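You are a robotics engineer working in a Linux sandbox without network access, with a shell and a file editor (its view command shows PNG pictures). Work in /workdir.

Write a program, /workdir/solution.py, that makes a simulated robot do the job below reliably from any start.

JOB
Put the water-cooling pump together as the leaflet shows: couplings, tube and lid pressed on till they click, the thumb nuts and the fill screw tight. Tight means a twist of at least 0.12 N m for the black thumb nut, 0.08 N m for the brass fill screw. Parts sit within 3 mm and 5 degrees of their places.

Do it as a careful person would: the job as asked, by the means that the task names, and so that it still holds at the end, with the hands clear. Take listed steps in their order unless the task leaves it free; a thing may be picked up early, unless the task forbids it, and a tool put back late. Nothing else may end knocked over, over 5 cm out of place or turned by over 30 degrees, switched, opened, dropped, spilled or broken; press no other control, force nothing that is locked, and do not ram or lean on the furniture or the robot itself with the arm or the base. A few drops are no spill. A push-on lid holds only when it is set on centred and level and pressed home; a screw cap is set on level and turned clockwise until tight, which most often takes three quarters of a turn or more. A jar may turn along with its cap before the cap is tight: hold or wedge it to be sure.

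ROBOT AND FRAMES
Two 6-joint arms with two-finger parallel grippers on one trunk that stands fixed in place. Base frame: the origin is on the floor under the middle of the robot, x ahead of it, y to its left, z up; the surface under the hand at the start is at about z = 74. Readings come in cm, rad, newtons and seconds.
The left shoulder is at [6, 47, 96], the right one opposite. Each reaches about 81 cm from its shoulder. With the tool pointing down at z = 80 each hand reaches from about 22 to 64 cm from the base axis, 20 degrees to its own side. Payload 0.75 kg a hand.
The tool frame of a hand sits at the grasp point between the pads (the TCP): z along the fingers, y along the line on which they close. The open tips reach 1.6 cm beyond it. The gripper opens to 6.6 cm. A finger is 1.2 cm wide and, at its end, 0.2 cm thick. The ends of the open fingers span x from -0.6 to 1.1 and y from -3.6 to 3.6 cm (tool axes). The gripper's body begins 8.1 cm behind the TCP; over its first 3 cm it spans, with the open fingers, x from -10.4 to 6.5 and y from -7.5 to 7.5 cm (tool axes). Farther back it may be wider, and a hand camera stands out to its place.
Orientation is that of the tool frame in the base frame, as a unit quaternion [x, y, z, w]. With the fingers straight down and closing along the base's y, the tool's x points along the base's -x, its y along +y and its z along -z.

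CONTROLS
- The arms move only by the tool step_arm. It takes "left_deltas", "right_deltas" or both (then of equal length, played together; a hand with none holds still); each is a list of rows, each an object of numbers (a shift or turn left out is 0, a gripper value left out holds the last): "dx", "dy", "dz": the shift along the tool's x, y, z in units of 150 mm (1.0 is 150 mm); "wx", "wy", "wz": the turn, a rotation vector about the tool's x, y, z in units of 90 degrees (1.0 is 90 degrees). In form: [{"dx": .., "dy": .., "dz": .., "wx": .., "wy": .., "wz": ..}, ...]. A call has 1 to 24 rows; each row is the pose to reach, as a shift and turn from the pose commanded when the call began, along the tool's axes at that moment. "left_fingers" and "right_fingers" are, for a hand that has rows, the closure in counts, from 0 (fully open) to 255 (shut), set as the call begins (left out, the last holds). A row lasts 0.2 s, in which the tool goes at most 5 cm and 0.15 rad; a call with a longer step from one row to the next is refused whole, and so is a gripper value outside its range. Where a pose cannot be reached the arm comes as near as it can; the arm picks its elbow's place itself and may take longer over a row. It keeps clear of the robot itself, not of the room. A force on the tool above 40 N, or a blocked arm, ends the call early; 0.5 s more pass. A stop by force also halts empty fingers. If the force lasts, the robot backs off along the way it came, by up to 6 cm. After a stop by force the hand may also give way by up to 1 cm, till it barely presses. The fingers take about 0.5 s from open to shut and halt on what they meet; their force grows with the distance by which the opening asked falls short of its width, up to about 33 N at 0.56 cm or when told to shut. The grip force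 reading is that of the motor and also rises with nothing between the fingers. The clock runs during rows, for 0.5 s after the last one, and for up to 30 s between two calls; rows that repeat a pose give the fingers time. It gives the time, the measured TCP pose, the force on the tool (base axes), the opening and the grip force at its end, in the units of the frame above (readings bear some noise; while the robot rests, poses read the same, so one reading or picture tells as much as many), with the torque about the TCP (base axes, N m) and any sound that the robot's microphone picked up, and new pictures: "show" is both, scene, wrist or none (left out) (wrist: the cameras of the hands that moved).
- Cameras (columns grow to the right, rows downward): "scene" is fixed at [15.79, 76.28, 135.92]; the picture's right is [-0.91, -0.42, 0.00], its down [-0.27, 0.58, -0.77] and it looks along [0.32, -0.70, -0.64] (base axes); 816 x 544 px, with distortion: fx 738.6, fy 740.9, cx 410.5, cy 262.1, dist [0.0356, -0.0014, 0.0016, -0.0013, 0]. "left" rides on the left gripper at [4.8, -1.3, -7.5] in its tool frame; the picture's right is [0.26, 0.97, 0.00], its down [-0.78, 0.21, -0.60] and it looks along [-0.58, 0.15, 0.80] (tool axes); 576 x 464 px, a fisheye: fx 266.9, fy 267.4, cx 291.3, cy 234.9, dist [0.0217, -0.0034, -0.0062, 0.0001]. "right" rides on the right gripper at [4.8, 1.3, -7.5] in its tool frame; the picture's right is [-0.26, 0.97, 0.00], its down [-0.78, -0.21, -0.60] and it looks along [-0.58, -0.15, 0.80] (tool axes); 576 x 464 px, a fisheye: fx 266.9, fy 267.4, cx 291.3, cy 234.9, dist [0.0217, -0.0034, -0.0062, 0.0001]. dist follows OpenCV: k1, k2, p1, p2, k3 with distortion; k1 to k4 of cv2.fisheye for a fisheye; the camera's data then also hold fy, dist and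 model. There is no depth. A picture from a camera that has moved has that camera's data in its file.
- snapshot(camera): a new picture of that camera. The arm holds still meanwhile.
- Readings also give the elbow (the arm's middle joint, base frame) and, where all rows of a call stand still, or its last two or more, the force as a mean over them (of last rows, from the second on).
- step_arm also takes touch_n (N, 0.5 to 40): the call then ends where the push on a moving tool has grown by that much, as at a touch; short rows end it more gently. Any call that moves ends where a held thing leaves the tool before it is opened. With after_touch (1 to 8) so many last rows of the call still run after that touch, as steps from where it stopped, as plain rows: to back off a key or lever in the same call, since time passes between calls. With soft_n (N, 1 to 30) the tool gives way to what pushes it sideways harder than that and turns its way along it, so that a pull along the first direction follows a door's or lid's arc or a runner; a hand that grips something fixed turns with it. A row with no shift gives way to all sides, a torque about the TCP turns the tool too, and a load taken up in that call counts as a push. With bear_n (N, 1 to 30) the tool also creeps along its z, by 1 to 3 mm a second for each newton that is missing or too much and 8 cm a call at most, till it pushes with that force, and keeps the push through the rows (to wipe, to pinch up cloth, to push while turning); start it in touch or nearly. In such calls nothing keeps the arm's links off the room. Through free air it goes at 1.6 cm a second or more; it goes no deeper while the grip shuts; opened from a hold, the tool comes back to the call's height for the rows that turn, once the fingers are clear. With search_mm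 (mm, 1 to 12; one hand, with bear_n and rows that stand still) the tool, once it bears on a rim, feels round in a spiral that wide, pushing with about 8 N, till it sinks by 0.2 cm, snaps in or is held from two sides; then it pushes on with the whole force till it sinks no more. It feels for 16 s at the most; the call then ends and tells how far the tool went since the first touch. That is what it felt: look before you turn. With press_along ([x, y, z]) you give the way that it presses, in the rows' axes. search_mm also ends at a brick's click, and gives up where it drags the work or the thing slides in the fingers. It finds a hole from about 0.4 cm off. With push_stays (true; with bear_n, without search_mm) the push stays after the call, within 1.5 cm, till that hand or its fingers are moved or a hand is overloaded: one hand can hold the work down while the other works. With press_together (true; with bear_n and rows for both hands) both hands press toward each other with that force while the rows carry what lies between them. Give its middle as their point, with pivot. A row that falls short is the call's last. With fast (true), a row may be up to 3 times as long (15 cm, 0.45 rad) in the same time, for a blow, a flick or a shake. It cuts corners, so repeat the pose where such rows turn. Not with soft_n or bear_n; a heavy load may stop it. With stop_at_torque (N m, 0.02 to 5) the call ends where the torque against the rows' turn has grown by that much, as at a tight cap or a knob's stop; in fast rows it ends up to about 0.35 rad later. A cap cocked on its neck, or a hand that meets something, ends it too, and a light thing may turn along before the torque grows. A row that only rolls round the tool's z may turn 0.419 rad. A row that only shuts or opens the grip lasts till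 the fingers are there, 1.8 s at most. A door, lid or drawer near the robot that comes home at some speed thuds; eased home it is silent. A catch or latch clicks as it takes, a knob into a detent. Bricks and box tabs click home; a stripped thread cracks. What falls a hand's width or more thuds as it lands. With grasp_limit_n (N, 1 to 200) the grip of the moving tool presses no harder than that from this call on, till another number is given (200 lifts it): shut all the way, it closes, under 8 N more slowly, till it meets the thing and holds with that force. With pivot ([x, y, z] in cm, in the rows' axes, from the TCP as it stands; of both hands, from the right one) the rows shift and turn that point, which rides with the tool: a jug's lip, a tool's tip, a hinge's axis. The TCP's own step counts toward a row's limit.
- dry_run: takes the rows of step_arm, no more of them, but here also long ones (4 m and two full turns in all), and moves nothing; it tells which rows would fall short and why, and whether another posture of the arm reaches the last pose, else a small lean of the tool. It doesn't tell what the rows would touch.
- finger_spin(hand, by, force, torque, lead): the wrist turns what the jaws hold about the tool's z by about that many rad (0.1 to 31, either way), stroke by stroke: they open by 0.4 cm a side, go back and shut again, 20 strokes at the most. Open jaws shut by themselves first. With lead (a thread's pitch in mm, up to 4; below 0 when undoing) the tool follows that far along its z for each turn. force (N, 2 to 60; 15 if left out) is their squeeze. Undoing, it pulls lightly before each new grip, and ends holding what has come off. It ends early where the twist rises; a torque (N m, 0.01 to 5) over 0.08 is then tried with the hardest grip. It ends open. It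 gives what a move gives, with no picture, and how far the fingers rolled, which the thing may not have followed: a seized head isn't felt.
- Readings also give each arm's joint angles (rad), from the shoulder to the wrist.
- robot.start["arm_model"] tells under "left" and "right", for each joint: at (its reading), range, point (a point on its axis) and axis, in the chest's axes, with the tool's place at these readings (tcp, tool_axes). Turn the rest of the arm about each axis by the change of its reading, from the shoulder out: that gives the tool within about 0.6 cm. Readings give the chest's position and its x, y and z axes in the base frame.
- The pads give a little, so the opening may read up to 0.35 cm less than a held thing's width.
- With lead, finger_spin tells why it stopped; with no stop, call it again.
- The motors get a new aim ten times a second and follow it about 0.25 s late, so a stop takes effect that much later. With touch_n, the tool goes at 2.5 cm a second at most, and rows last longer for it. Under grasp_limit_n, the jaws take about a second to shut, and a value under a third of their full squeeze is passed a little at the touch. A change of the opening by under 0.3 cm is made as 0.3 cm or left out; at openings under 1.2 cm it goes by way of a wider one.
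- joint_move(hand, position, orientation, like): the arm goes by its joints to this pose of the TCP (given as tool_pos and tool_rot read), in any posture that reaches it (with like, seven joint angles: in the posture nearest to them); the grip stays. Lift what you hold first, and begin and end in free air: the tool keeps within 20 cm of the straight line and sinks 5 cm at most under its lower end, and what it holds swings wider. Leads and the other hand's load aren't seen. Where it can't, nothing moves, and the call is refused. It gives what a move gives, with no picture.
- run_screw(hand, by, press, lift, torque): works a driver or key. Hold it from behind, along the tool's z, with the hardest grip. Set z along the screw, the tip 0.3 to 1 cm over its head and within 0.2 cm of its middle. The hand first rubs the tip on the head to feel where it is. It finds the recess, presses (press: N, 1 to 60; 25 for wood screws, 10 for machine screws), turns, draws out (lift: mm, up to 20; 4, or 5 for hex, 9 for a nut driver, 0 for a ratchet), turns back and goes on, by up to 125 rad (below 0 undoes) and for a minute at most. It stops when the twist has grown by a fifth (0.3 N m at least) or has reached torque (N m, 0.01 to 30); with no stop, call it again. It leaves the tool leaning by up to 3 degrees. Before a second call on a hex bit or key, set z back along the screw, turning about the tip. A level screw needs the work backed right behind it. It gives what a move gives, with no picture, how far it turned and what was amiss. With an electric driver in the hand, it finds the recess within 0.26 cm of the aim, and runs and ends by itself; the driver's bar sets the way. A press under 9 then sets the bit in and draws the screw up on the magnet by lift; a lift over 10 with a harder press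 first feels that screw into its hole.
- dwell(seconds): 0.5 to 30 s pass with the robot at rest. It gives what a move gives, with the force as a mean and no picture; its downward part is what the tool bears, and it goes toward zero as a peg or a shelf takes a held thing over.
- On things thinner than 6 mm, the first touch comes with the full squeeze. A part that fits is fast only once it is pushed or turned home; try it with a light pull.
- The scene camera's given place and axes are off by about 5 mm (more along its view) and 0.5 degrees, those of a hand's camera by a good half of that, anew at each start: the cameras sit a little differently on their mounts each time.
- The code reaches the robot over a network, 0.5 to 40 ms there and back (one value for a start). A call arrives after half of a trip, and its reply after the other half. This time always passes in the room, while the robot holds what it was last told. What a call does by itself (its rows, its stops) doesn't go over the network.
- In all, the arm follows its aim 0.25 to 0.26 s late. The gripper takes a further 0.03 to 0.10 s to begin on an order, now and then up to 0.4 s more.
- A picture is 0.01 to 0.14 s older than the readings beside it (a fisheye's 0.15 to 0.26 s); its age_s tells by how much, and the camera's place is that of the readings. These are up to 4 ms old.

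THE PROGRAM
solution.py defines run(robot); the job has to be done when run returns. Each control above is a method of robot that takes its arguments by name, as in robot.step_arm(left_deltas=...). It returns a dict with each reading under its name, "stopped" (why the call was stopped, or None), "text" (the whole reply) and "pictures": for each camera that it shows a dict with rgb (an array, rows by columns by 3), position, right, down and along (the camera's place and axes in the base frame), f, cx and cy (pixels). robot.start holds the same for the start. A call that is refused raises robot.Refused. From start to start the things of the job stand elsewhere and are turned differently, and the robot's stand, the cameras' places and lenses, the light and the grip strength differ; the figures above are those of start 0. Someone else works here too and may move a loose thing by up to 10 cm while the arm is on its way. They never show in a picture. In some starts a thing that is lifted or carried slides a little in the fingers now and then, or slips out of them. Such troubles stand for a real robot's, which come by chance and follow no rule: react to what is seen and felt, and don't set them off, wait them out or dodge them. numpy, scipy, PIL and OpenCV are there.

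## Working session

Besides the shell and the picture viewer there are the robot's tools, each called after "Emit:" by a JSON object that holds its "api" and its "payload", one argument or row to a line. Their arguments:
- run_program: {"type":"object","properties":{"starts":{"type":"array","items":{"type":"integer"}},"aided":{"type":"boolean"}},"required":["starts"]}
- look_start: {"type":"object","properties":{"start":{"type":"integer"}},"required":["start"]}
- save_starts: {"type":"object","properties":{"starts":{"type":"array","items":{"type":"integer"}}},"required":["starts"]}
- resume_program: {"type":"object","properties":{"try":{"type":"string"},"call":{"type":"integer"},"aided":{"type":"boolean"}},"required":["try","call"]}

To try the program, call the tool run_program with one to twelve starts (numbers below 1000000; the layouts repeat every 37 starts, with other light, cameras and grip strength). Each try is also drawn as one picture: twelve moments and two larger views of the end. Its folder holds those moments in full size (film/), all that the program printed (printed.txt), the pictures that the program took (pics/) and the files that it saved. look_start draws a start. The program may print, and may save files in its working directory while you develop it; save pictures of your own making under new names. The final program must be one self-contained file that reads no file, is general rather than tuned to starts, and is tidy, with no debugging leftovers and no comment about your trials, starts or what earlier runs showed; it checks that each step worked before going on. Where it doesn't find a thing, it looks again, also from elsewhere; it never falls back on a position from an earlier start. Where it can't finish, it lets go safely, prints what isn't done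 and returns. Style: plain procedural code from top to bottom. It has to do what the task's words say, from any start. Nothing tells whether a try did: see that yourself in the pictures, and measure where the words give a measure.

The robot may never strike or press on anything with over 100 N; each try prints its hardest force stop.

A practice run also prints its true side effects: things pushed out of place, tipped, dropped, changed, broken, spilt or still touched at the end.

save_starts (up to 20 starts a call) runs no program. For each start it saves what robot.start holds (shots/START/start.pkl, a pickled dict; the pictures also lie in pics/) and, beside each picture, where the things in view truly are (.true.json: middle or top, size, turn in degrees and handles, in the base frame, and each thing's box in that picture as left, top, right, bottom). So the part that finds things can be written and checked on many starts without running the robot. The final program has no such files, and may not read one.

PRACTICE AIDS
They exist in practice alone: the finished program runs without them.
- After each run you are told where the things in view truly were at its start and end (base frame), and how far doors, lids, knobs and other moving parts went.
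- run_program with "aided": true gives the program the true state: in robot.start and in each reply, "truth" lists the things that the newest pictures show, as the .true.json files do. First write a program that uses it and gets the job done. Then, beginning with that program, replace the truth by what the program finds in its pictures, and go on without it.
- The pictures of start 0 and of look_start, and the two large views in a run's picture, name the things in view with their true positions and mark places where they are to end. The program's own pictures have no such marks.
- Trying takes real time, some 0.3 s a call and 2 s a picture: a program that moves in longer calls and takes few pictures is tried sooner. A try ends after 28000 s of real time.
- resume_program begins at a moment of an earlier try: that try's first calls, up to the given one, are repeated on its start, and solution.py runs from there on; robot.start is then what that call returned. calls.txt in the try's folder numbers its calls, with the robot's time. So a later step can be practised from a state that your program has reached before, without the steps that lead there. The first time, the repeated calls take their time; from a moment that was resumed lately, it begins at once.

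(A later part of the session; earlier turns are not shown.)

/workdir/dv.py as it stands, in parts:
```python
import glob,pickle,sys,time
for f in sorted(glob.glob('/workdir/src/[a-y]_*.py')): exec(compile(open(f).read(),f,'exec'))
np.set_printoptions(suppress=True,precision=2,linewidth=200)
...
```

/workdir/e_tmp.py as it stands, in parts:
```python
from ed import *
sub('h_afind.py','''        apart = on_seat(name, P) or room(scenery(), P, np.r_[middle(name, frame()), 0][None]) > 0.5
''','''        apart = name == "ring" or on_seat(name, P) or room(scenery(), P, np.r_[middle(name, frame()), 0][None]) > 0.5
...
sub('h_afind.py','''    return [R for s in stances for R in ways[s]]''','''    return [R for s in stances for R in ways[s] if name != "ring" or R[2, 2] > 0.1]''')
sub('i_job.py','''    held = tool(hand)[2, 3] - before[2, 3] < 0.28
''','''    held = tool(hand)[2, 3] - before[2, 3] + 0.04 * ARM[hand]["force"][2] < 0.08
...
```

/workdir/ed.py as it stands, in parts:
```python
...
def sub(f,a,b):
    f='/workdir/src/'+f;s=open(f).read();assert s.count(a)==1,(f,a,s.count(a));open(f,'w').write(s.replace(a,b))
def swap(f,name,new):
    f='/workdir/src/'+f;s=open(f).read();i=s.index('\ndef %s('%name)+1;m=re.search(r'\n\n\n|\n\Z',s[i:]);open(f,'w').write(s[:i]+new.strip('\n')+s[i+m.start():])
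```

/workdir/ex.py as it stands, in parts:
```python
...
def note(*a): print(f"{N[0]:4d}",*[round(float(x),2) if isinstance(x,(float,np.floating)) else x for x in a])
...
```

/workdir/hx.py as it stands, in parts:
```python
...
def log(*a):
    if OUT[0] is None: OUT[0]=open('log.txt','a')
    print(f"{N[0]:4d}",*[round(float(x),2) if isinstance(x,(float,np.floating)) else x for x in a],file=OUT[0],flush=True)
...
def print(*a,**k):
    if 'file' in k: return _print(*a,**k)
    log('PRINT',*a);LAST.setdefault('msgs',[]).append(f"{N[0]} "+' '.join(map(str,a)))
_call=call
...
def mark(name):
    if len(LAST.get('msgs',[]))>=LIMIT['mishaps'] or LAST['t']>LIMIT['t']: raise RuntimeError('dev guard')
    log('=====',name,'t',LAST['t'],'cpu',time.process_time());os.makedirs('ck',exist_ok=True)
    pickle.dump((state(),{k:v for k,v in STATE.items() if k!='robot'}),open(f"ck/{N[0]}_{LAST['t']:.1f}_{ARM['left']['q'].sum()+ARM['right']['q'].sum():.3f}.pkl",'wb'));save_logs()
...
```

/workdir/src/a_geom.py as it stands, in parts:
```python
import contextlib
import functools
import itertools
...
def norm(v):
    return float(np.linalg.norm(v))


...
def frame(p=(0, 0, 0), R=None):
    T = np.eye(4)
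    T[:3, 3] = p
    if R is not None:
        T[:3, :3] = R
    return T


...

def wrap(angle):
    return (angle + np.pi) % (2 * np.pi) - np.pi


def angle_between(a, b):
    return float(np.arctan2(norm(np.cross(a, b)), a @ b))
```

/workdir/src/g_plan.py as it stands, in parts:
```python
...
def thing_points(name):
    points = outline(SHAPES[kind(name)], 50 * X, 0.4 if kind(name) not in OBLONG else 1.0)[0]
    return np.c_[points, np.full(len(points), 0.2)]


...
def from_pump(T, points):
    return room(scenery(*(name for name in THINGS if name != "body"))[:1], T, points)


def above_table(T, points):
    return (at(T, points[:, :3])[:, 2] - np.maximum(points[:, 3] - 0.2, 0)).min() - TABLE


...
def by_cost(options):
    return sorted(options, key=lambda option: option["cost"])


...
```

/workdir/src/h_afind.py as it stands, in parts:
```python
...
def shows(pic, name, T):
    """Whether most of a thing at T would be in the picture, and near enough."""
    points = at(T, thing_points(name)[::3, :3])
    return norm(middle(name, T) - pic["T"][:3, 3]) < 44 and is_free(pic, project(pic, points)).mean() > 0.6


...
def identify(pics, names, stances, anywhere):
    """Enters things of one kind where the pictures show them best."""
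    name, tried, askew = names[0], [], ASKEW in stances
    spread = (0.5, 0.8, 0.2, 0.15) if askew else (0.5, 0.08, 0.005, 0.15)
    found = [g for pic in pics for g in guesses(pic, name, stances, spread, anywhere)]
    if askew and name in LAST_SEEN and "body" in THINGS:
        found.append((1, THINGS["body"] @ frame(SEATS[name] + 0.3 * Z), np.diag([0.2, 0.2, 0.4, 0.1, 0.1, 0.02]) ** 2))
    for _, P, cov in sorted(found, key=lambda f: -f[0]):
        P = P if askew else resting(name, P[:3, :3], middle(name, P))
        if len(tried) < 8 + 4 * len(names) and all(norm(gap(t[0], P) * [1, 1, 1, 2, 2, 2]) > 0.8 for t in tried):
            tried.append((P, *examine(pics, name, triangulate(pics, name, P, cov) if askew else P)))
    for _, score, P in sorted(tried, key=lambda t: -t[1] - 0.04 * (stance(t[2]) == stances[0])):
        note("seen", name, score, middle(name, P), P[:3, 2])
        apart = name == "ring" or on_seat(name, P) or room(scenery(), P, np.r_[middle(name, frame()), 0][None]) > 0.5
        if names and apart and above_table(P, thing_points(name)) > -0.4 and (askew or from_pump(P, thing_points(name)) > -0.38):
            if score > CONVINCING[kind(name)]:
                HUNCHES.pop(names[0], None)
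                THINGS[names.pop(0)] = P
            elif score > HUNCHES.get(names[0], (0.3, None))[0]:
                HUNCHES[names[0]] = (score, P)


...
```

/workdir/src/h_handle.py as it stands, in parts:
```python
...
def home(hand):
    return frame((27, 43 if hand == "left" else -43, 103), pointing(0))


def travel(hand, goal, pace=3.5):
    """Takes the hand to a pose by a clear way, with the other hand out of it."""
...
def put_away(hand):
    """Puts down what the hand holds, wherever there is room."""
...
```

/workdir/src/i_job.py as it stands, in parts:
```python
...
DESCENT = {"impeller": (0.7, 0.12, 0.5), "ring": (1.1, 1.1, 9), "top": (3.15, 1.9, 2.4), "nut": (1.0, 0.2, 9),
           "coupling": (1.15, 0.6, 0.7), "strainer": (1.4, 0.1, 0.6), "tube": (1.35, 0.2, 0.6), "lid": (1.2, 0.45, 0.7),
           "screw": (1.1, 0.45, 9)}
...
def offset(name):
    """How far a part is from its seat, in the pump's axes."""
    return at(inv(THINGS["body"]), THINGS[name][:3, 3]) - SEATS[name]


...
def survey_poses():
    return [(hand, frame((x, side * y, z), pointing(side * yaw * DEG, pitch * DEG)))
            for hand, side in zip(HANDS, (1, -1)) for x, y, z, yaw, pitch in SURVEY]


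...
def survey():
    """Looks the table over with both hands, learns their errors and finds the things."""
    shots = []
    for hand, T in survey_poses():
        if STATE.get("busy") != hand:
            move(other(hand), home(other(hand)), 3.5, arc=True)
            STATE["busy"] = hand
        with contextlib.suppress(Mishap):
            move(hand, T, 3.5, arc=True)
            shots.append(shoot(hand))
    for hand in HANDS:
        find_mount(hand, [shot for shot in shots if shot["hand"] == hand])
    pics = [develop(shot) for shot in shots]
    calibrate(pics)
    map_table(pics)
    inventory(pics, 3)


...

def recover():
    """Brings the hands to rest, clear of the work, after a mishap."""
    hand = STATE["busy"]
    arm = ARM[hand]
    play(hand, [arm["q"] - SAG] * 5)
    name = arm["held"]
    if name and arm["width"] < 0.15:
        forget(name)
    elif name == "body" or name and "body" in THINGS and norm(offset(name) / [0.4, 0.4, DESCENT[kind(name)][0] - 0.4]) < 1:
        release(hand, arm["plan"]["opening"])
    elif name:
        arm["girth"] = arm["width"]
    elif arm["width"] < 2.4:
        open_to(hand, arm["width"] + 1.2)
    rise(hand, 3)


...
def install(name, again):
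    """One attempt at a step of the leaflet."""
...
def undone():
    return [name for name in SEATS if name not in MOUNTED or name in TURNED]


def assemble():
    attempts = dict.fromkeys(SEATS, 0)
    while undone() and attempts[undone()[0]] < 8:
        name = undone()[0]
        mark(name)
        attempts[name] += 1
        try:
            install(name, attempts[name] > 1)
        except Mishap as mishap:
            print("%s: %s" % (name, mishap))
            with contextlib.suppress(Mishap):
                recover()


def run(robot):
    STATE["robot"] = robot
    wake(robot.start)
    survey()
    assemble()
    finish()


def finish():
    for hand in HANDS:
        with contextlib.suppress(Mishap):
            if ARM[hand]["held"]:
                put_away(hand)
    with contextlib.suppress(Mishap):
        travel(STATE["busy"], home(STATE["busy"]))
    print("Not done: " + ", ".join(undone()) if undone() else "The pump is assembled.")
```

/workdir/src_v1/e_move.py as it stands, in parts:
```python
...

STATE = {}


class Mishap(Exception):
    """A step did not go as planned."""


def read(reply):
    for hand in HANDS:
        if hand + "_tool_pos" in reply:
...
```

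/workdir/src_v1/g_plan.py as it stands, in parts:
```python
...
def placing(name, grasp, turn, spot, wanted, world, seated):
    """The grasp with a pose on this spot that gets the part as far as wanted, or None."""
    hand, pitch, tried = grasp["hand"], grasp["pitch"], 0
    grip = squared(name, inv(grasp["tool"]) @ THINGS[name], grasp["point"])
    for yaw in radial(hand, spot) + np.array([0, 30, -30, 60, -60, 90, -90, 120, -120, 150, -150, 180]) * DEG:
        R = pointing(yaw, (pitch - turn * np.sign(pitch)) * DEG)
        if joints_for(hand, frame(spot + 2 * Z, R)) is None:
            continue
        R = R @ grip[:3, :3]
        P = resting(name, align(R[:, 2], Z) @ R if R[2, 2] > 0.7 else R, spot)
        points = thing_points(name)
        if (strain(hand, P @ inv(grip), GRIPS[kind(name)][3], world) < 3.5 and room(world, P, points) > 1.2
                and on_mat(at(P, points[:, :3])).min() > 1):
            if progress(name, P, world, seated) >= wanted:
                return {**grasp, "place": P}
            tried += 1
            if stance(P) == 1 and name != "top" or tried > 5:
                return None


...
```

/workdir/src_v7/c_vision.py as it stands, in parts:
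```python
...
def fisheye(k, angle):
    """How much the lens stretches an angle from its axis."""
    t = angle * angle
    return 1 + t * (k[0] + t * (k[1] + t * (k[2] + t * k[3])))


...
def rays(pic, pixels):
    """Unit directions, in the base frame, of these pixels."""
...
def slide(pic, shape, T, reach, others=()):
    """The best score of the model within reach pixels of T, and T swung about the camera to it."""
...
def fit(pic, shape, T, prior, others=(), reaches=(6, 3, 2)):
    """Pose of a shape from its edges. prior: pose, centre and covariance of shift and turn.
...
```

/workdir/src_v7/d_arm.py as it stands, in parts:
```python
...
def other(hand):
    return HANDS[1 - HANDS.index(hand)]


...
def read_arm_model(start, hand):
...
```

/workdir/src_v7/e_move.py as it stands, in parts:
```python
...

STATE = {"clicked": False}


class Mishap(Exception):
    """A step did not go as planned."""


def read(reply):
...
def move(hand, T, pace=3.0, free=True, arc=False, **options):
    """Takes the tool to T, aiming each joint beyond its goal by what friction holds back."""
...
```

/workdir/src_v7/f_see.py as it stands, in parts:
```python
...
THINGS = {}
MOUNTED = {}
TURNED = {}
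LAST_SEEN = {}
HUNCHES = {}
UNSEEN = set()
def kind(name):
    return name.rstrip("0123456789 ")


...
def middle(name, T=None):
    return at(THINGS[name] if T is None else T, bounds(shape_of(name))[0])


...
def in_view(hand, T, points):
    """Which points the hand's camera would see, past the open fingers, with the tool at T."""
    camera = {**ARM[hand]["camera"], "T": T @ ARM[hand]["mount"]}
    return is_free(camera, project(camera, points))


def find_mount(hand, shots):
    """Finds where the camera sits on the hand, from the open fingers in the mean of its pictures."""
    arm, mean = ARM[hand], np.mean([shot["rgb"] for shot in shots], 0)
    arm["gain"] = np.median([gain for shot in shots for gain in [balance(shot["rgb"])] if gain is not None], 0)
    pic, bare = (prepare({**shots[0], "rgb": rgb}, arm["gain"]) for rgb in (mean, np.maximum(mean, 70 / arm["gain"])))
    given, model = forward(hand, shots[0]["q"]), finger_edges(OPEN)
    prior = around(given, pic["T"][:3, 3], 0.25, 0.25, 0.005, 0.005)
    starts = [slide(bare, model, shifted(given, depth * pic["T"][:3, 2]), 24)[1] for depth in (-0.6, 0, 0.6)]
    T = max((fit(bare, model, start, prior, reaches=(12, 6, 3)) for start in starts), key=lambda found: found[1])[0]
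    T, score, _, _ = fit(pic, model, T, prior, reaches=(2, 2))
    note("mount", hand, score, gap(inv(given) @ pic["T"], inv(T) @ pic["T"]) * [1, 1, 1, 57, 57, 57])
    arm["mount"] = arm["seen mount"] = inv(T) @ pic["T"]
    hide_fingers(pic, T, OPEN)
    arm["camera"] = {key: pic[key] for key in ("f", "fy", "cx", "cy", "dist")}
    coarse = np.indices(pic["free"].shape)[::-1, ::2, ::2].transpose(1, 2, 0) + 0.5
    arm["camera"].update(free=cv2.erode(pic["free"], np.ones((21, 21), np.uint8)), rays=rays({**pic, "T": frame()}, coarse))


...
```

Emit:
{"api": "resume_program", "payload": {
  "try": "051_start150",
  "call": 165,
  "aided": true
}}

```text
start 150: the program ran to its end; ended at 2778 s after 1410 calls; force stops 1, the hardest at 40 N; side effects: none; picture: runs/053_start150/film.png
truly, at the start (base frame, cm): pump body middle [39.1, 3.4, 77.4], turned 175.0 degrees; orange impeller middle [22.3, 27.4, 75.1], turned 52.0 degrees; red seal ring middle [31.0, 24.8, 75.5], turned -78.0 degrees; white pump top middle [49.0, 24.3, 75.6], turned -60.0 degrees; blue strainer middle [44.8, -19.2, 76.8], turned -177.0 degrees; black thumb nut middle [24.0, -1.1, 74.7], turned 118.0 degrees; black thumb nut middle [38.2, -10.5, 74.7], turned 9.0 degrees; black thumb nut middle [19.7, -9.6, 74.7], turned -157.0 degrees; black thumb nut middle [36.6, 17.4, 74.7], turned -79.0 degrees; chrome hose coupling middle [47.1, 12.8, 74.9], turned 130.0 degrees; chrome hose coupling middle [22.4, 4.5, 74.9], turned -120.0 degrees; clear reservoir tube middle [24.0, 11.9, 76.3], turned -53.0 degrees; black reservoir lid middle [50.3, -13.9, 75.0], turned -80.0 degrees; brass fill screw middle [37.5, -5.9, 75.0], turned 89.0 degrees; fitting holder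 middle [31.6, -18.0, 74.7], turned -90.0 degrees; seal holder middle [31.0, 24.8, 74.9], turned -78.0 degrees
truly, at the end (base frame, cm): pump body middle [31.5, 4.1, 77.4], turned 86.0 degrees; white pump top middle [31.4, 4.2, 79.6], turned 86.0 degrees; blue strainer middle [31.3, 2.5, 83.0], turned -138.0 degrees; black thumb nut middle [33.8, 10.1, 80.9], turned -128.0 degrees; black thumb nut middle [32.9, -2.1, 80.9], turned 155.0 degrees; black thumb nut middle [29.1, -1.8, 80.9], turned 94.0 degrees; black thumb nut middle [30.0, 10.4, 80.9], turned 62.0 degrees; chrome hose coupling middle [30.2, 7.3, 81.1], turned -126.0 degrees; chrome hose coupling middle [33.1, 7.1, 81.1], turned -63.0 degrees; clear reservoir tube middle [31.3, 2.4, 84.7], turned -105.0 degrees; black reservoir lid middle [31.3, 2.4, 89.5], turned -46.0 degrees; brass fill screw middle [31.3, 2.4, 90.8], turned -78.0 degrees; key switch middle [29.7, -46.9, 75.5], turned -90.0 degrees; key switch middle [33.5, -46.9, 75.5], turned -90.0 degrees; key switch middle [29.7, -50.5, 75.5], turned -90.0 degrees; key switch middle [33.5, -50.5, 75.5], turned -90.0 degrees
13 mounted; 7 mishaps
```

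```bash
cd /workdir; cat su.py; python su.py 053 1; grep -v "seen\|stroke\|push\|lined\| grip \| pump 0" runs/053_start150/log.txt | cut -c1-200 | head -90
```

```text
import sys,re,glob
for d in sorted(glob.glob(f'runs/{sys.argv[1]}_start*')):
    L=open(d+'/log.txt').read().split('\n');print('==',d,[l for l in L if ' END ' in l])
    S={}
    for l in L:
        m=re.match(r'\s*(\d+) stroke (nut \d|screw) \[.*?\] (\S+) (\S+) (\d) (\S+)(?: TRUE \[(.*?)\] tilt (\d+) yaw (-?\d+))?',l)
        if m: S.setdefault(m[2],[]).append(m)
        if 'PRINT' in l or 'CRASH' in l or ('  >' in l and 'snap' not in l): print('  ',l[:200])
    if len(sys.argv)>2:
        for n,ms in S.items():
            print('  ',n,len(ms),'turns',ms[-1][3],' '.join(f"{m[4]}/{m[5]}@{m[9]}" for m in ms[-6:]),'z',ms[-1][7] and ms[-1][7].split()[-1])
    print('   tilts',[re.search(r'tilt (\d+)',l)[1] for l in L if ' clicked ' in l and 'tilt' in l],'relays',sum(' relay ' in l for l in L),'sinks',sum(' sunk ' in l for l in L),'nudges',sum(' squeezed ' in l for l in L))
== runs/053_start150 ['1575 END t 2777.5 cpu 122.01']
    202   > ['stopped in row 6 (left hand): the force on the tool passed its limit at 40 N (the readings are from after the stop); the commanded pose is now the measured one']
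    202 PRINT ring: stopped in row 6 (left hand): the force on the tool passed its limit at 40 N (the readings are from after the stop); the commanded pose is now the measured one
    217 PRINT ring: the ring is not in the fingers as it should be
    296 PRINT ring: the ring lies a little elsewhere
    311   > ['stopped in row 7 (left hand): the held thing left the tool; the commanded pose is now the measured one']
    311 PRINT ring: stopped in row 7 (left hand): the held thing left the tool; the commanded pose is now the measured one
   1090   > ["left hand out of reach, approached as far as the arm can: row 1 (row 1: the arm would meet the robot's body; short by 0.5 cm and 0.0 rad)"]
   1091   > ["left hand out of reach, approached as far as the arm can: row 1 (row 1: the arm would meet the robot's body; short by 1.4 cm and 0.035 rad)"]
   1273 PRINT tube: the tube has slid in the fingers
   1403 PRINT screw: the screw has slid in the fingers
   1408 PRINT screw: the screw is not where it was
   1575 PRINT The pump is assembled.
   nut 1 11 turns 6.24 3.69/0@None 0.37/1@None 0.1/2@None 0.09/3@None 0.53/3@None 0.43/4@None z None
   nut 2 15 turns 6.66 0.54/1@None 0.21/2@None 0.54/2@None 0.23/3@None 0.53/3@None 0.54/3@None z None
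   nut 3 12 turns 6.34 0.06/1@None 0.05/2@None 0.53/2@None 0.54/2@None 0.46/3@None 0.54/3@None z None
   nut 4 22 turns 7.24 0.28/1@None 0.14/2@None 0.53/2@None 0.35/3@None 0.55/3@None 0.54/3@None z None
   screw 9 turns 4.94 5.66/0@None 1.68/0@None 0.53/1@None 0.22/2@None 0.06/3@None 0.13/4@None z None
   tilts ['1', '0', '0', '0'] relays 11 sinks 14 nudges 0
 165 resumed /workdir/runs/052_start150/ck/165_329.1_3.616.pkl
 165 ===== ring t 329.1 cpu 0.39
 191 relay ring left [37.66 10.49 78.21] 64 15 [41. 22. 74.]
 198 check ring 0.8 240 [-0.03  0.1  -0.13  0.02 -0.01 -0.03]
 202   > ['stopped in row 6 (left hand): the force on the tool passed its limit at 40 N (the readings are from after the stop); the commanded pose is now the measured one']
 202 PRINT ring: stopped in row 6 (left hand): the force on the tool passed its limit at 40 N (the readings are from after the stop); the commanded pose is now the measured one
 205 ===== ring t 439.4 cpu 10.02
 206 relay ring left [34.81 13.09 78.08] 64 -15 [41. 22. 74.]
 212 check ring 0.79 251 [ 1.08 -0.18  0.02  0.01 -0.01  0.02]
 216 took ring 0.03 0.4
 217 PRINT ring: the ring is not in the fingers as it should be
 220 ===== ring t 467.3 cpu 13.93
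 269 relay ring left [37.35  8.49 79.88] -20 0 [40.87 21.9  76.19]
 272 check ring 0.78 210 [ 0.03 -0.   -0.08  0.   -0.    0.  ]
 278 took ring 0.46 0.5
 284 rival 0.07 0.5 [-0.06 -0.74  2.04  0.27 -0.03 -0.18]
 286 down ring [-0.13  0.03  0.71 -0.    0.   -0.  ]
 292 check ring 0.61 208 [-0.62 -0.63  0.03 -0.16  0.11  0.27]
 293 relay ring left [38.24 22.56 77.75] 0 0 [57.17 33.96 76.36]
 296 check ring 0.85 229 [-0.09 -0.28  0.08 -0.21  0.15  0.01]
 296 PRINT ring: the ring lies a little elsewhere
 298 ===== ring t 659.1 cpu 40.88
 299 relay ring left [40.43 20.91 79.99] 0 0 [56.95 33.82 76.46]
 302 check ring 0.7 216 [-0.09  0.17  0.03 -0.03  0.02 -0.01]
 307 took ring 0.38 0.35
 309 rival 0.74 0.75 [-0.07 -0.   -0.26  0.01 -0.    0.  ]
 311   > ['stopped in row 7 (left hand): the held thing left the tool; the commanded pose is now the measured one']
 311 PRINT ring: stopped in row 7 (left hand): the held thing left the tool; the commanded pose is now the measured one
 313 ===== ring t 691.9 cpu 47.05
 323 bring ring left [56.82 33.18 75.68]
 326 check ring 1.0 251 [ 0.08 -0.01  0.03 -0.   -0.    0.  ]
 332 took ring 0.38 0.45
 352 released ring [-0.  0.  0.] 
 356 hangs ring [ 0.   -0.01 -0.02] 0.95 [-0.01  0.04  1.  ] TRUE [-0.1   0.07 -0.05] tilt 180 yaw -179 ERR [-0.12 -0.04 -0.04] left
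 356 left ring [ 0.01 -0.01 -0.02] 0.98 0.93 [0.   0.04 1.  ] TRUE [-0.1   0.07 -0.05] tilt 180 yaw -179 ERR [-0.12 -0.05 -0.03] left
 356 ===== top t 759.7 cpu 49.44
 357 bring top left [49.16 24.62 76.1 ]
 361 check top 0.9 337 [-0.14  0.07  0.04  0.   -0.   -0.  ]
 364 took top 5.57 5.55
 366 rival 0.76 0.76 [ 0.07  0.02 -0.06  0.    0.   -0.  ]
 371 rival 0.77 0.77 [ 0.07  0.01 -0.06  0.    0.   -0.  ]
 373 rival 0.78 0.78 [ 0.07  0.01 -0.06  0.    0.   -0.  ]
 382 rival 0.77 0.78 [ 0.07  0.01 -0.06  0.    0.   -0.  ]
 385 rival 0.77 0.78 [ 0.07  0.01 -0.06  0.01  0.   -0.  ]
 386 sunk top [-0.06 -0.06  2.75] 
 389 rival 0.77 0.77 [ 0.08  0.01 -0.06  0.    0.01 -0.  ]
 390 sunk top [-0.11 -0.13  2.79] 
 399 rival 0.75 0.75 [ 0.08  0.   -0.07  0.    0.01 -0.  ]
 407 rival 0.77 0.77 [ 0.07  0.01 -0.06  0.    0.   -0.  ]
 408 sunk top [0.01 0.05 2.07] 
 409 sunk top [0.08 0.09 0.03] 
 411 released top [ 0.  0. -0.] 
 416 left top [ 0.03  0.05 -0.02] 0.82 0.82 [-0. -0.  1.] TRUE [ 0.    0.1  -0.05] tilt 0 yaw 0 ERR [ 0.02  0.05 -0.03] left
 416 ===== nut 1 t 854.8 cpu 61.2
 417 bring nut 1 left [37.06 17.15 76.  ]
 420 check nut 1 1.0 61 [ 0.03  0.06  0.06 -0.   -0.   -0.01]
 424 took nut 1 1.48 1.55
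 436 sunk nut 1 [-0.02 -0.06  0.54] 
 438 pulled [-0.02  0.06  0.17] [ 1.6 -2.  -5.4]
 439 threaded nut 1 [0.15 0.02 0.48] True 
 441 released nut 1 [ 0.  0. -0.] 
 520 ===== nut 2 t 1030.7 cpu 64.36
 521 bring nut 2 right [ 38.47 -10.44  76.  ]
 528 check nut 2 0.97 64 [-0.05  0.02  0.04  0.    0.   -0.  ]
 532 took nut 2 1.48 1.55
 556 sunk nut 2 [ 0.29 -0.1   0.73] 
 558 pulled [-0.16 -0.08 -0.02] [-2.1 -4.2 -2.5]
 559 threaded nut 2 [-0.06  0.    0.54] True 
 561 released nut 2 [0. 0. 0.] 
 675 ===== nut 3 t 1285.5 cpu 69.42
 676 bring nut 3 left [24.25 -1.13 76.  ]
 682 check nut 3 0.96 63 [ 0.22 -0.01  0.05  0.   -0.    0.  ]
 686 took nut 3 1.51 1.55
 697 sunk nut 3 [-0.07 -0.11  0.5 ] 
 699 pulled [-0.21  0.06  0.01] [ 0.7 -1.  -6.5]
 700 threaded nut 3 [0.1  0.14 0.45] True 
 702 released nut 3 [ 0. -0. -0.] 
 786 ===== nut 4 t 1480.0 cpu 72.39
 787 relay nut 4 right [20.38 -9.46 75.86] -20 0 [ 47. -30.  74.]
 793 check nut 4 0.9 43 [ 0.11 -0.09 -0.03 -0.   -0.   -0.03]
 797 took nut 4 1.45 1.55
 805 down nut 4 [-0.15  0.11 -0.04  0.01  0.    0.  ]
 812 check nut 4 0.85 44 [-0.   -0.01  0.01 -0.   -0.   -0.  ]
 813 bring nut 4 right [ 47.07 -29.85  76.01]
 815 check nut 4 0.96 61 [-0.03  0.01  0.   -0.   -0.   -0.  ]
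 821 took nut 4 1.48 1.55
 844 sunk nut 4 [ 0.29 -0.12  0.75] 
 846 pulled [-0.13 -0.14  0.04] [ 0.3  2.8 -6.5]
 847 threaded nut 4 [-0.03  0.13  0.56] True 
 849 released nut 4 [-0. -0. -0.] 
```

```bash
cd /workdir && cp -r src src_v8 && cat > build.py <<'E'
"""Builds final.py from src/ without the dev hooks, and reports unused names."""
import ast,glob,re,sys,builtins
text=''.join(open(f).read() for f in sorted(glob.glob('/workdir/src/[a-y]_*.py')))
tree=ast.parse(text);lines=text.split('\n');drop=set()
for n in ast.walk(tree):
    if isinstance(n,ast.Expr) and isinstance(n.value,ast.Call) and isinstance(n.value.func,ast.Name) and n.value.func.id in('note','show','seen','mark'):
        drop|=set(range(n.lineno-1,n.end_lineno))
out='\n'.join(l for i,l in enumerate(lines) if i not in drop)
out=re.sub(r'\n+(# -{20,})',r'\n\n\n\1',out)
open('/workdir/final.py','w').write(out)
tree=ast.parse(out)
loads=lambda t:{n.id for n in ast.walk(t) if isinstance(n,ast.Name) and isinstance(n.ctx,ast.Load)}
stores=lambda t:{n.id for n in ast.walk(t) if isinstance(n,ast.Name) and isinstance(n.ctx,ast.Store)}
used=loads(tree);top=set()
for n in tree.body:
    names={n.name} if isinstance(n,(ast.FunctionDef,ast.ClassDef)) else {a.asname or a.name for a in n.names} if isinstance(n,(ast.Import,ast.ImportFrom)) else {x for t in getattr(n,'targets',[]) for x in stores(t)}
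    for x in names:
        if x in top: print('twice',x)
        if x not in used and x!='run': print('unused top',x)
    top|=names
for n in tree.body:
    if isinstance(n,ast.FunctionDef):
        args={a.arg for m in ast.walk(n) if isinstance(m,ast.arguments) for a in m.args+m.kwonlyargs+[v for v in (m.vararg,m.kwarg) if v]}
        inner={m.name for m in ast.walk(n) if isinstance(m,ast.FunctionDef) and m is not n}|{m.name for m in ast.walk(n) if isinstance(m,ast.ExceptHandler) and m.name}
        for x in (stores(n)|args)-loads(n)-{'_'}: print('unused local',n.name,x)
        for x in loads(n)-stores(n)-args-inner-top-set(dir(builtins)): print('undefined',n.name,x)
        for x in (stores(n)|args|inner)&top:
            if '-s' in sys.argv: print('shadows',n.name,x)
print(len(out.split('\n')),'lines; longest',max(map(len,out.split('\n'))),'; over 125:',[i+1 for i,l in enumerate(out.split('\n')) if len(l)>125])
E
python build.py -s; grep -n "#" final.py | grep -v "# -----" | cut -c1-170
```

```text
unused top wrap
shadows box look
shadows drum look
shadows spot look
shadows hues level
shadows edges distance
shadows slide middle
shadows measure offset
shadows fit offset
shadows fit middle
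shadows hide_fingers tool
shadows adjust mount
shadows raised offset
unused local find_mount score
shadows resting level
shadows resting spot
shadows placing spot
shadows relay_plans level
shadows pump_plans spot
shadows close_on hold
2406 lines; longest 129 ; over 125: [1172, 1461]
94:# Colour facing up, colour facing sideways, and how much of the brightness is mere reflection.
151:# The finger on the tool's +y side, with y counted from its pad.
160:# Per joint: the sag under gravity, the lag from friction, errors too small to correct (rad), and N cm per rad.
784:    time.sleep(0.5)  # a picture is older than the readings beside it, so the arm has to be at rest
850:# The trunk's front and top (x, z), and the balls on the hand (centre, radius) that the robot keeps off it.
986:# How far over its seat a part must hover to be clear of the pump.
1045:                if name == "ring":  # a stud would fit between the pads along with its cord
1089:            wrist = joints_for(hand, T)[5]  # the arm is softest sideways, so that is where the pads should brace a part
1146:        if name == "ring":  # it falls flat by itself
1150:        if not wanted:  # what was taken from a perch may have to drop a little
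1286:# The colour that marks a thing, the heights on its axis where that shows, its least and greatest area (cm2).
1297:# Poses of the left hand that show the table (x, y, z, yaw, pitch); the right hand's are their mirror images.
1768:    if hold is MOUNTING["coupling"]:  # with the fingertips down on its collar it can't tip when it is pressed in
1955:# Heights over the seat: where a part is lined up, where it is lowered to, and what shows that it went in.
1959:# The angle through which a thread runs, its length, and the torques to be met in turn; at the second it is tight.
```

```bash
cd /workdir && grep -n "wrap(" *.py | head -3; python - <<'E'
from ed import *
sub('a_geom.py','''def wrap(angle):
    return (angle + np.pi) % (2 * np.pi) - np.pi


''','')
sub('a_geom.py','''import contextlib
''','''"""Puts the water-cooling pump together as the leaflet shows.

Both hand cameras survey the table. Models of the parts, fitted to the edges in the pictures, give the parts' poses and
the errors of the arms. Each part is then stood up where need be, taken, centred over its seat by the camera and set in,
pressed till it clicks or turned till it is tight. What slips or is moved is searched for, and its step is begun anew.

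Lengths are in cm and angles in rad; a pose is a 4 x 4 matrix in the base frame.
"""
import contextlib
''')
sub('f_see.py','''    T, score, _, _ = fit(pic, model, T, prior, reaches=(2, 2))
    note("mount", hand, score, gap''','''    T = fit(pic, model, T, prior, reaches=(2, 2))[0]
    note("mount", hand, gap''')
sub('h_afind.py','''        if names and apart and above_table(P, thing_points(name)) > -0.4 and (askew or from_pump(P, thing_points(name)) > -0.38):''',
'''        points = thing_points(name)
        if names and apart and above_table(P, points) > -0.4 and (askew or from_pump(P, points) > -0.38):''')
sub('e_move.py','''STATE = {"clicked": False}


class Mishap(Exception):
    """A step did not go as planned."""
''','''STATE = {}


class Mishap(Exception):
    """A step did not go as planned."""


SETBACKS = (Mishap, LookupError, ValueError)
''')
swap('i_job.py','wake','''
def wake(robot):
    for knowledge in (STATE, ARM, THINGS, MOUNTED, TURNED, LAST_SEEN, HUNCHES, UNSEEN, OBSTACLES, FAILED):
        knowledge.clear()
    STATE.update(robot=robot, busy=None, clicked=False)
    for hand in HANDS:
        read_arm_model(robot.start, hand)
    read(robot.start)
    for hand in HANDS:
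        ARM[hand]["aim"] = ARM[hand]["q"] - SAG
''')
sub('i_job.py','''        if STATE.get("busy") != hand:
            move(other(hand), home(other(hand)), 3.5, arc=True)
            STATE["busy"] = hand
        with contextlib.suppress(Mishap):
            move(hand, T, 3.5, arc=True)
''','''        with contextlib.suppress(Mishap):
            if STATE["busy"] != hand:
                move(other(hand), home(other(hand)), 3.5, arc=True)
                STATE["busy"] = hand
            move(hand, T, 3.5, arc=True)
''')
s=open('/workdir/src/i_job.py').read()
i=s.index('def assemble():')
s=s[:i]+'''def assemble():
    """Takes the leaflet's steps in their order, each as often as it needs."""
    attempts = dict.fromkeys(SEATS, 0)
    while undone() and attempts[undone()[0]] < 10:
        name = undone()[0]
        mark(name)
        attempts[name] += 1
        try:
            install(name, attempts[name] > 1)
        except SETBACKS as setback:
            print("%s: %s" % (name, setback))
            with contextlib.suppress(*SETBACKS):
                recover()


def finish():
    """Puts down what a hand still holds, takes the hands away and tells how far the job is."""
    for hand in HANDS * 3:
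        if ARM[hand]["held"]:
            with contextlib.suppress(*SETBACKS):
                put_away(hand)
    with contextlib.suppress(*SETBACKS):
        travel(STATE["busy"], home(STATE["busy"]))
    print("Not done: " + ", ".join(undone()) if undone() else "The pump is assembled.")


def run(robot):
    wake(robot)
    try:
        survey()
    except SETBACKS as setback:
        print("The table can't be made out: %s" % setback)
    else:
        assemble()
    finish()
'''
open('/workdir/src/i_job.py','w').write(s)
E
python build.py; sed -n 1172,1180p final.py; python -c "
L=open('final.py').read().split('\n')
for i,l in enumerate(L):
    if len(l)>121: print(i+1,len(l),l)"
```

```text
an21.py:18:    ax[i,0].scatter([wrap(r[3])/DEG for r in R]*s,[r[5] for r in R],c=[r[2] for r in R],cmap='jet');ax[i,0].set_title(f'pitch {p} vs yaw');ax[i,0].grid()
ex.py:123:def near_yaw(h,p,yaws): return min(yaws,key=lambda y:abs(wrap(y-radial(h,p))))
exp1.py:11:    n='top';y=heading(THINGS[n][:3,0]);ys=[y,y+np.pi];k=int(np.argmin([max(abs(wrap(y+j*np.pi-radial(h,THINGS[n][:3,3]))),abs(wrap(by+j*np.pi-radial(h,THINGS['body'][:3,3])))) for j in(0,1)]))
2422 lines; longest 127 ; over 125: [1179]
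    free = np.min([distance(shape, at(back, places + z * Z)) for shape, back, _, _ in world for z in (0.3, 2)], 0)
    free = np.minimum(free - 0.5 * bounds(SHAPES[kind(name)])[1], 8)
    away = np.linalg.norm(places - middle(name), axis=1)
    takers = (seat_hands(name, pump()) if wanted > 1 else ()) or HANDS
    awkward = np.array([min(abs(stretch(hand, s) - 44) for hand in takers) for s in places])
    cost = 6 / np.maximum(free, 0.1) + 0.06 * awkward + 0.02 * away
    usable = (free > 1.5) & (awkward < (13.5 if wanted == 3 else 30)) & (away > (0 if turn else 6))
    tries = by_cost({"cost": cost[i] + g["cost"], "spot": places[i], "grasp": g} for i in np.flatnonzero(usable) for g in picks
                    if stretch(g["hand"], places[i]) < 60 + 0.3 * max(0, g["pitch"] - turn * np.sign(g["pitch"])))
222 125     return v[..., :2] * (angle * fisheye(pic["dist"], angle) / r)[..., None] * [pic["f"], pic["fy"]] + [pic["cx"], pic["cy"]]
831 124     arm["camera"].update(free=cv2.erode(pic["free"], np.ones((21, 21), np.uint8)), rays=rays({**pic, "T": frame()}, coarse))
999 123 SLANTS = [(skew, 0) for skew in (30, -30, 42, -42)] + list(itertools.product((0, 15, -15), (0, 12, -12, 21, -21, 30, -30)))
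1179 127     tries = by_cost({"cost": cost[i] + g["cost"], "spot": places[i], "grasp": g} for i in np.flatnonzero(usable) for g in picks
1442 123         U, score, _, known = fit(pic, shape, slide(pic, shape, T, reach, near)[1], (T, middle(name, T), cov + noise), near)
2294 125     views = sorted(survey_poses(), key=lambda v: -(in_view(*v, points) / np.linalg.norm(points - v[1][:3, 3], axis=1)).sum())
2328 123     elif name == "body" or name and "body" in THINGS and norm(offset(name) / [0.4, 0.4, DESCENT[kind(name)][0] - 0.4]) < 1:
```

```bash
cd /workdir && python - <<'E'
from ed import *
sub('c_vision.py','''    return v[..., :2] * (angle * fisheye(pic["dist"], angle) / r)[..., None] * [pic["f"], pic["fy"]] + [pic["cx"], pic["cy"]]''',
'''    scale = (angle * fisheye(pic["dist"], angle) / r)[..., None]
    return v[..., :2] * scale * [pic["f"], pic["fy"]] + [pic["cx"], pic["cy"]]''')
sub('f_see.py','''    arm["camera"].update(free=cv2.erode(pic["free"], np.ones((21, 21), np.uint8)), rays=rays({**pic, "T": frame()}, coarse))''',
'''    arm["camera"]["free"] = cv2.erode(pic["free"], np.ones((21, 21), np.uint8))
    arm["camera"]["rays"] = rays({**pic, "T": frame()}, coarse)''')
sub('g_plan.py','''SLANTS = [(skew, 0) for skew in (30, -30, 42, -42)] + list(itertools.product((0, 15, -15), (0, 12, -12, 21, -21, 30, -30)))''',
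'''SLANTS = [(30, 0), (-30, 0), (42, 0), (-42, 0), *itertools.product((0, 15, -15), (0, 12, -12, 21, -21, 30, -30))]''')
sub('g_plan.py','''    tries = by_cost({"cost": cost[i] + g["cost"], "spot": places[i], "grasp": g} for i in np.flatnonzero(usable) for g in picks
''','''    tries = by_cost({"cost": cost[i] + g["cost"], "spot": places[i], "grasp": g}
                    for i in np.flatnonzero(usable) for g in picks
''')
sub('h_afind.py','''        U, score, _, known = fit(pic, shape, slide(pic, shape, T, reach, near)[1], (T, middle(name, T), cov + noise), near)''',
'''        prior = (T, middle(name, T), cov + noise)
        U, score, _, known = fit(pic, shape, slide(pic, shape, T, reach, near)[1], prior, near)''')
sub('i_job.py','''    views = sorted(survey_poses(), key=lambda v: -(in_view(*v, points) / np.linalg.norm(points - v[1][:3, 3], axis=1)).sum())''',
'''    views = sorted(survey_poses(),
                   key=lambda view: -(in_view(*view, points) / np.linalg.norm(points - view[1][:3, 3], axis=1)).sum())''')
sub('i_job.py','''    elif name == "body" or name and "body" in THINGS and norm(offset(name) / [0.4, 0.4, DESCENT[kind(name)][0] - 0.4]) < 1:''',
'''    elif name == "body" or name and "body" in THINGS and has_entered(name):''')
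sub('i_job.py','''def recover():''','''def has_entered(name):
    return norm(offset(name) / [0.4, 0.4, DESCENT[kind(name)][0] - 0.4]) < 1


def recover():''')
s=open('hx.py').read()
s=s.replace("""    log('PRINT',*a);""","""    if sys.exc_info()[0] not in (None,Mishap): log('CRASH',traceback.format_exc())
    log('PRINT',*a);""")
open('hx.py','w').write(s)
E
python build.py; cp solution.py stub.py; timeout 500 python pl.py '[14,17,21,22,35,36]' 0; df -h /workdir | tail -1; du -sh runs
```

```text
2431 lines; longest 121 ; over 125: []
L14 cou.l^scr.r [49. -3.]->[35. -2.]r0 -22deg c2.1 [3s] iL rL tL nR nR nR nR cL c.r^R sR t.r^R lR sR [] 4s
L17 tub.r [30. -9.]->[33. -4.]r0 0deg c2.6 [1s] iL rL tL nR nR nR nR c.r^R c.r.r^R sR t.r^R lR sR [] 3s
L21  c3.0 [1s] iL rL t.l*L nL nL n.rL n.rL c.r^L c.r^L sL t.l.l^L l.rL s.rL [] 3s
L22 cou.l [46.  1.]->[33.  0.]l0 -23deg c2.4 [2s] iR rL tL nR nR nR nR c.l^L c.r.r^R sR t.r^R lR sR [] 3s
L35  [45. 10.]->[43. 14.]l0 -22deg c3.5 [3s] iL rL tL nL nL n.rL n.rL c.l.l^L c.l.l^L sL t.l.l^L l.rL sL [] 5s
L36  [54. 26.]->[49. 26.]l0 0deg c2.7 [2s] iL rL tL n.rL nL nL nL c.l.l^L c.l.l^L sL t.l^L l.rL sL [] 3s
/dev/vda        252G   13G   69G  16% /
11G	runs
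```

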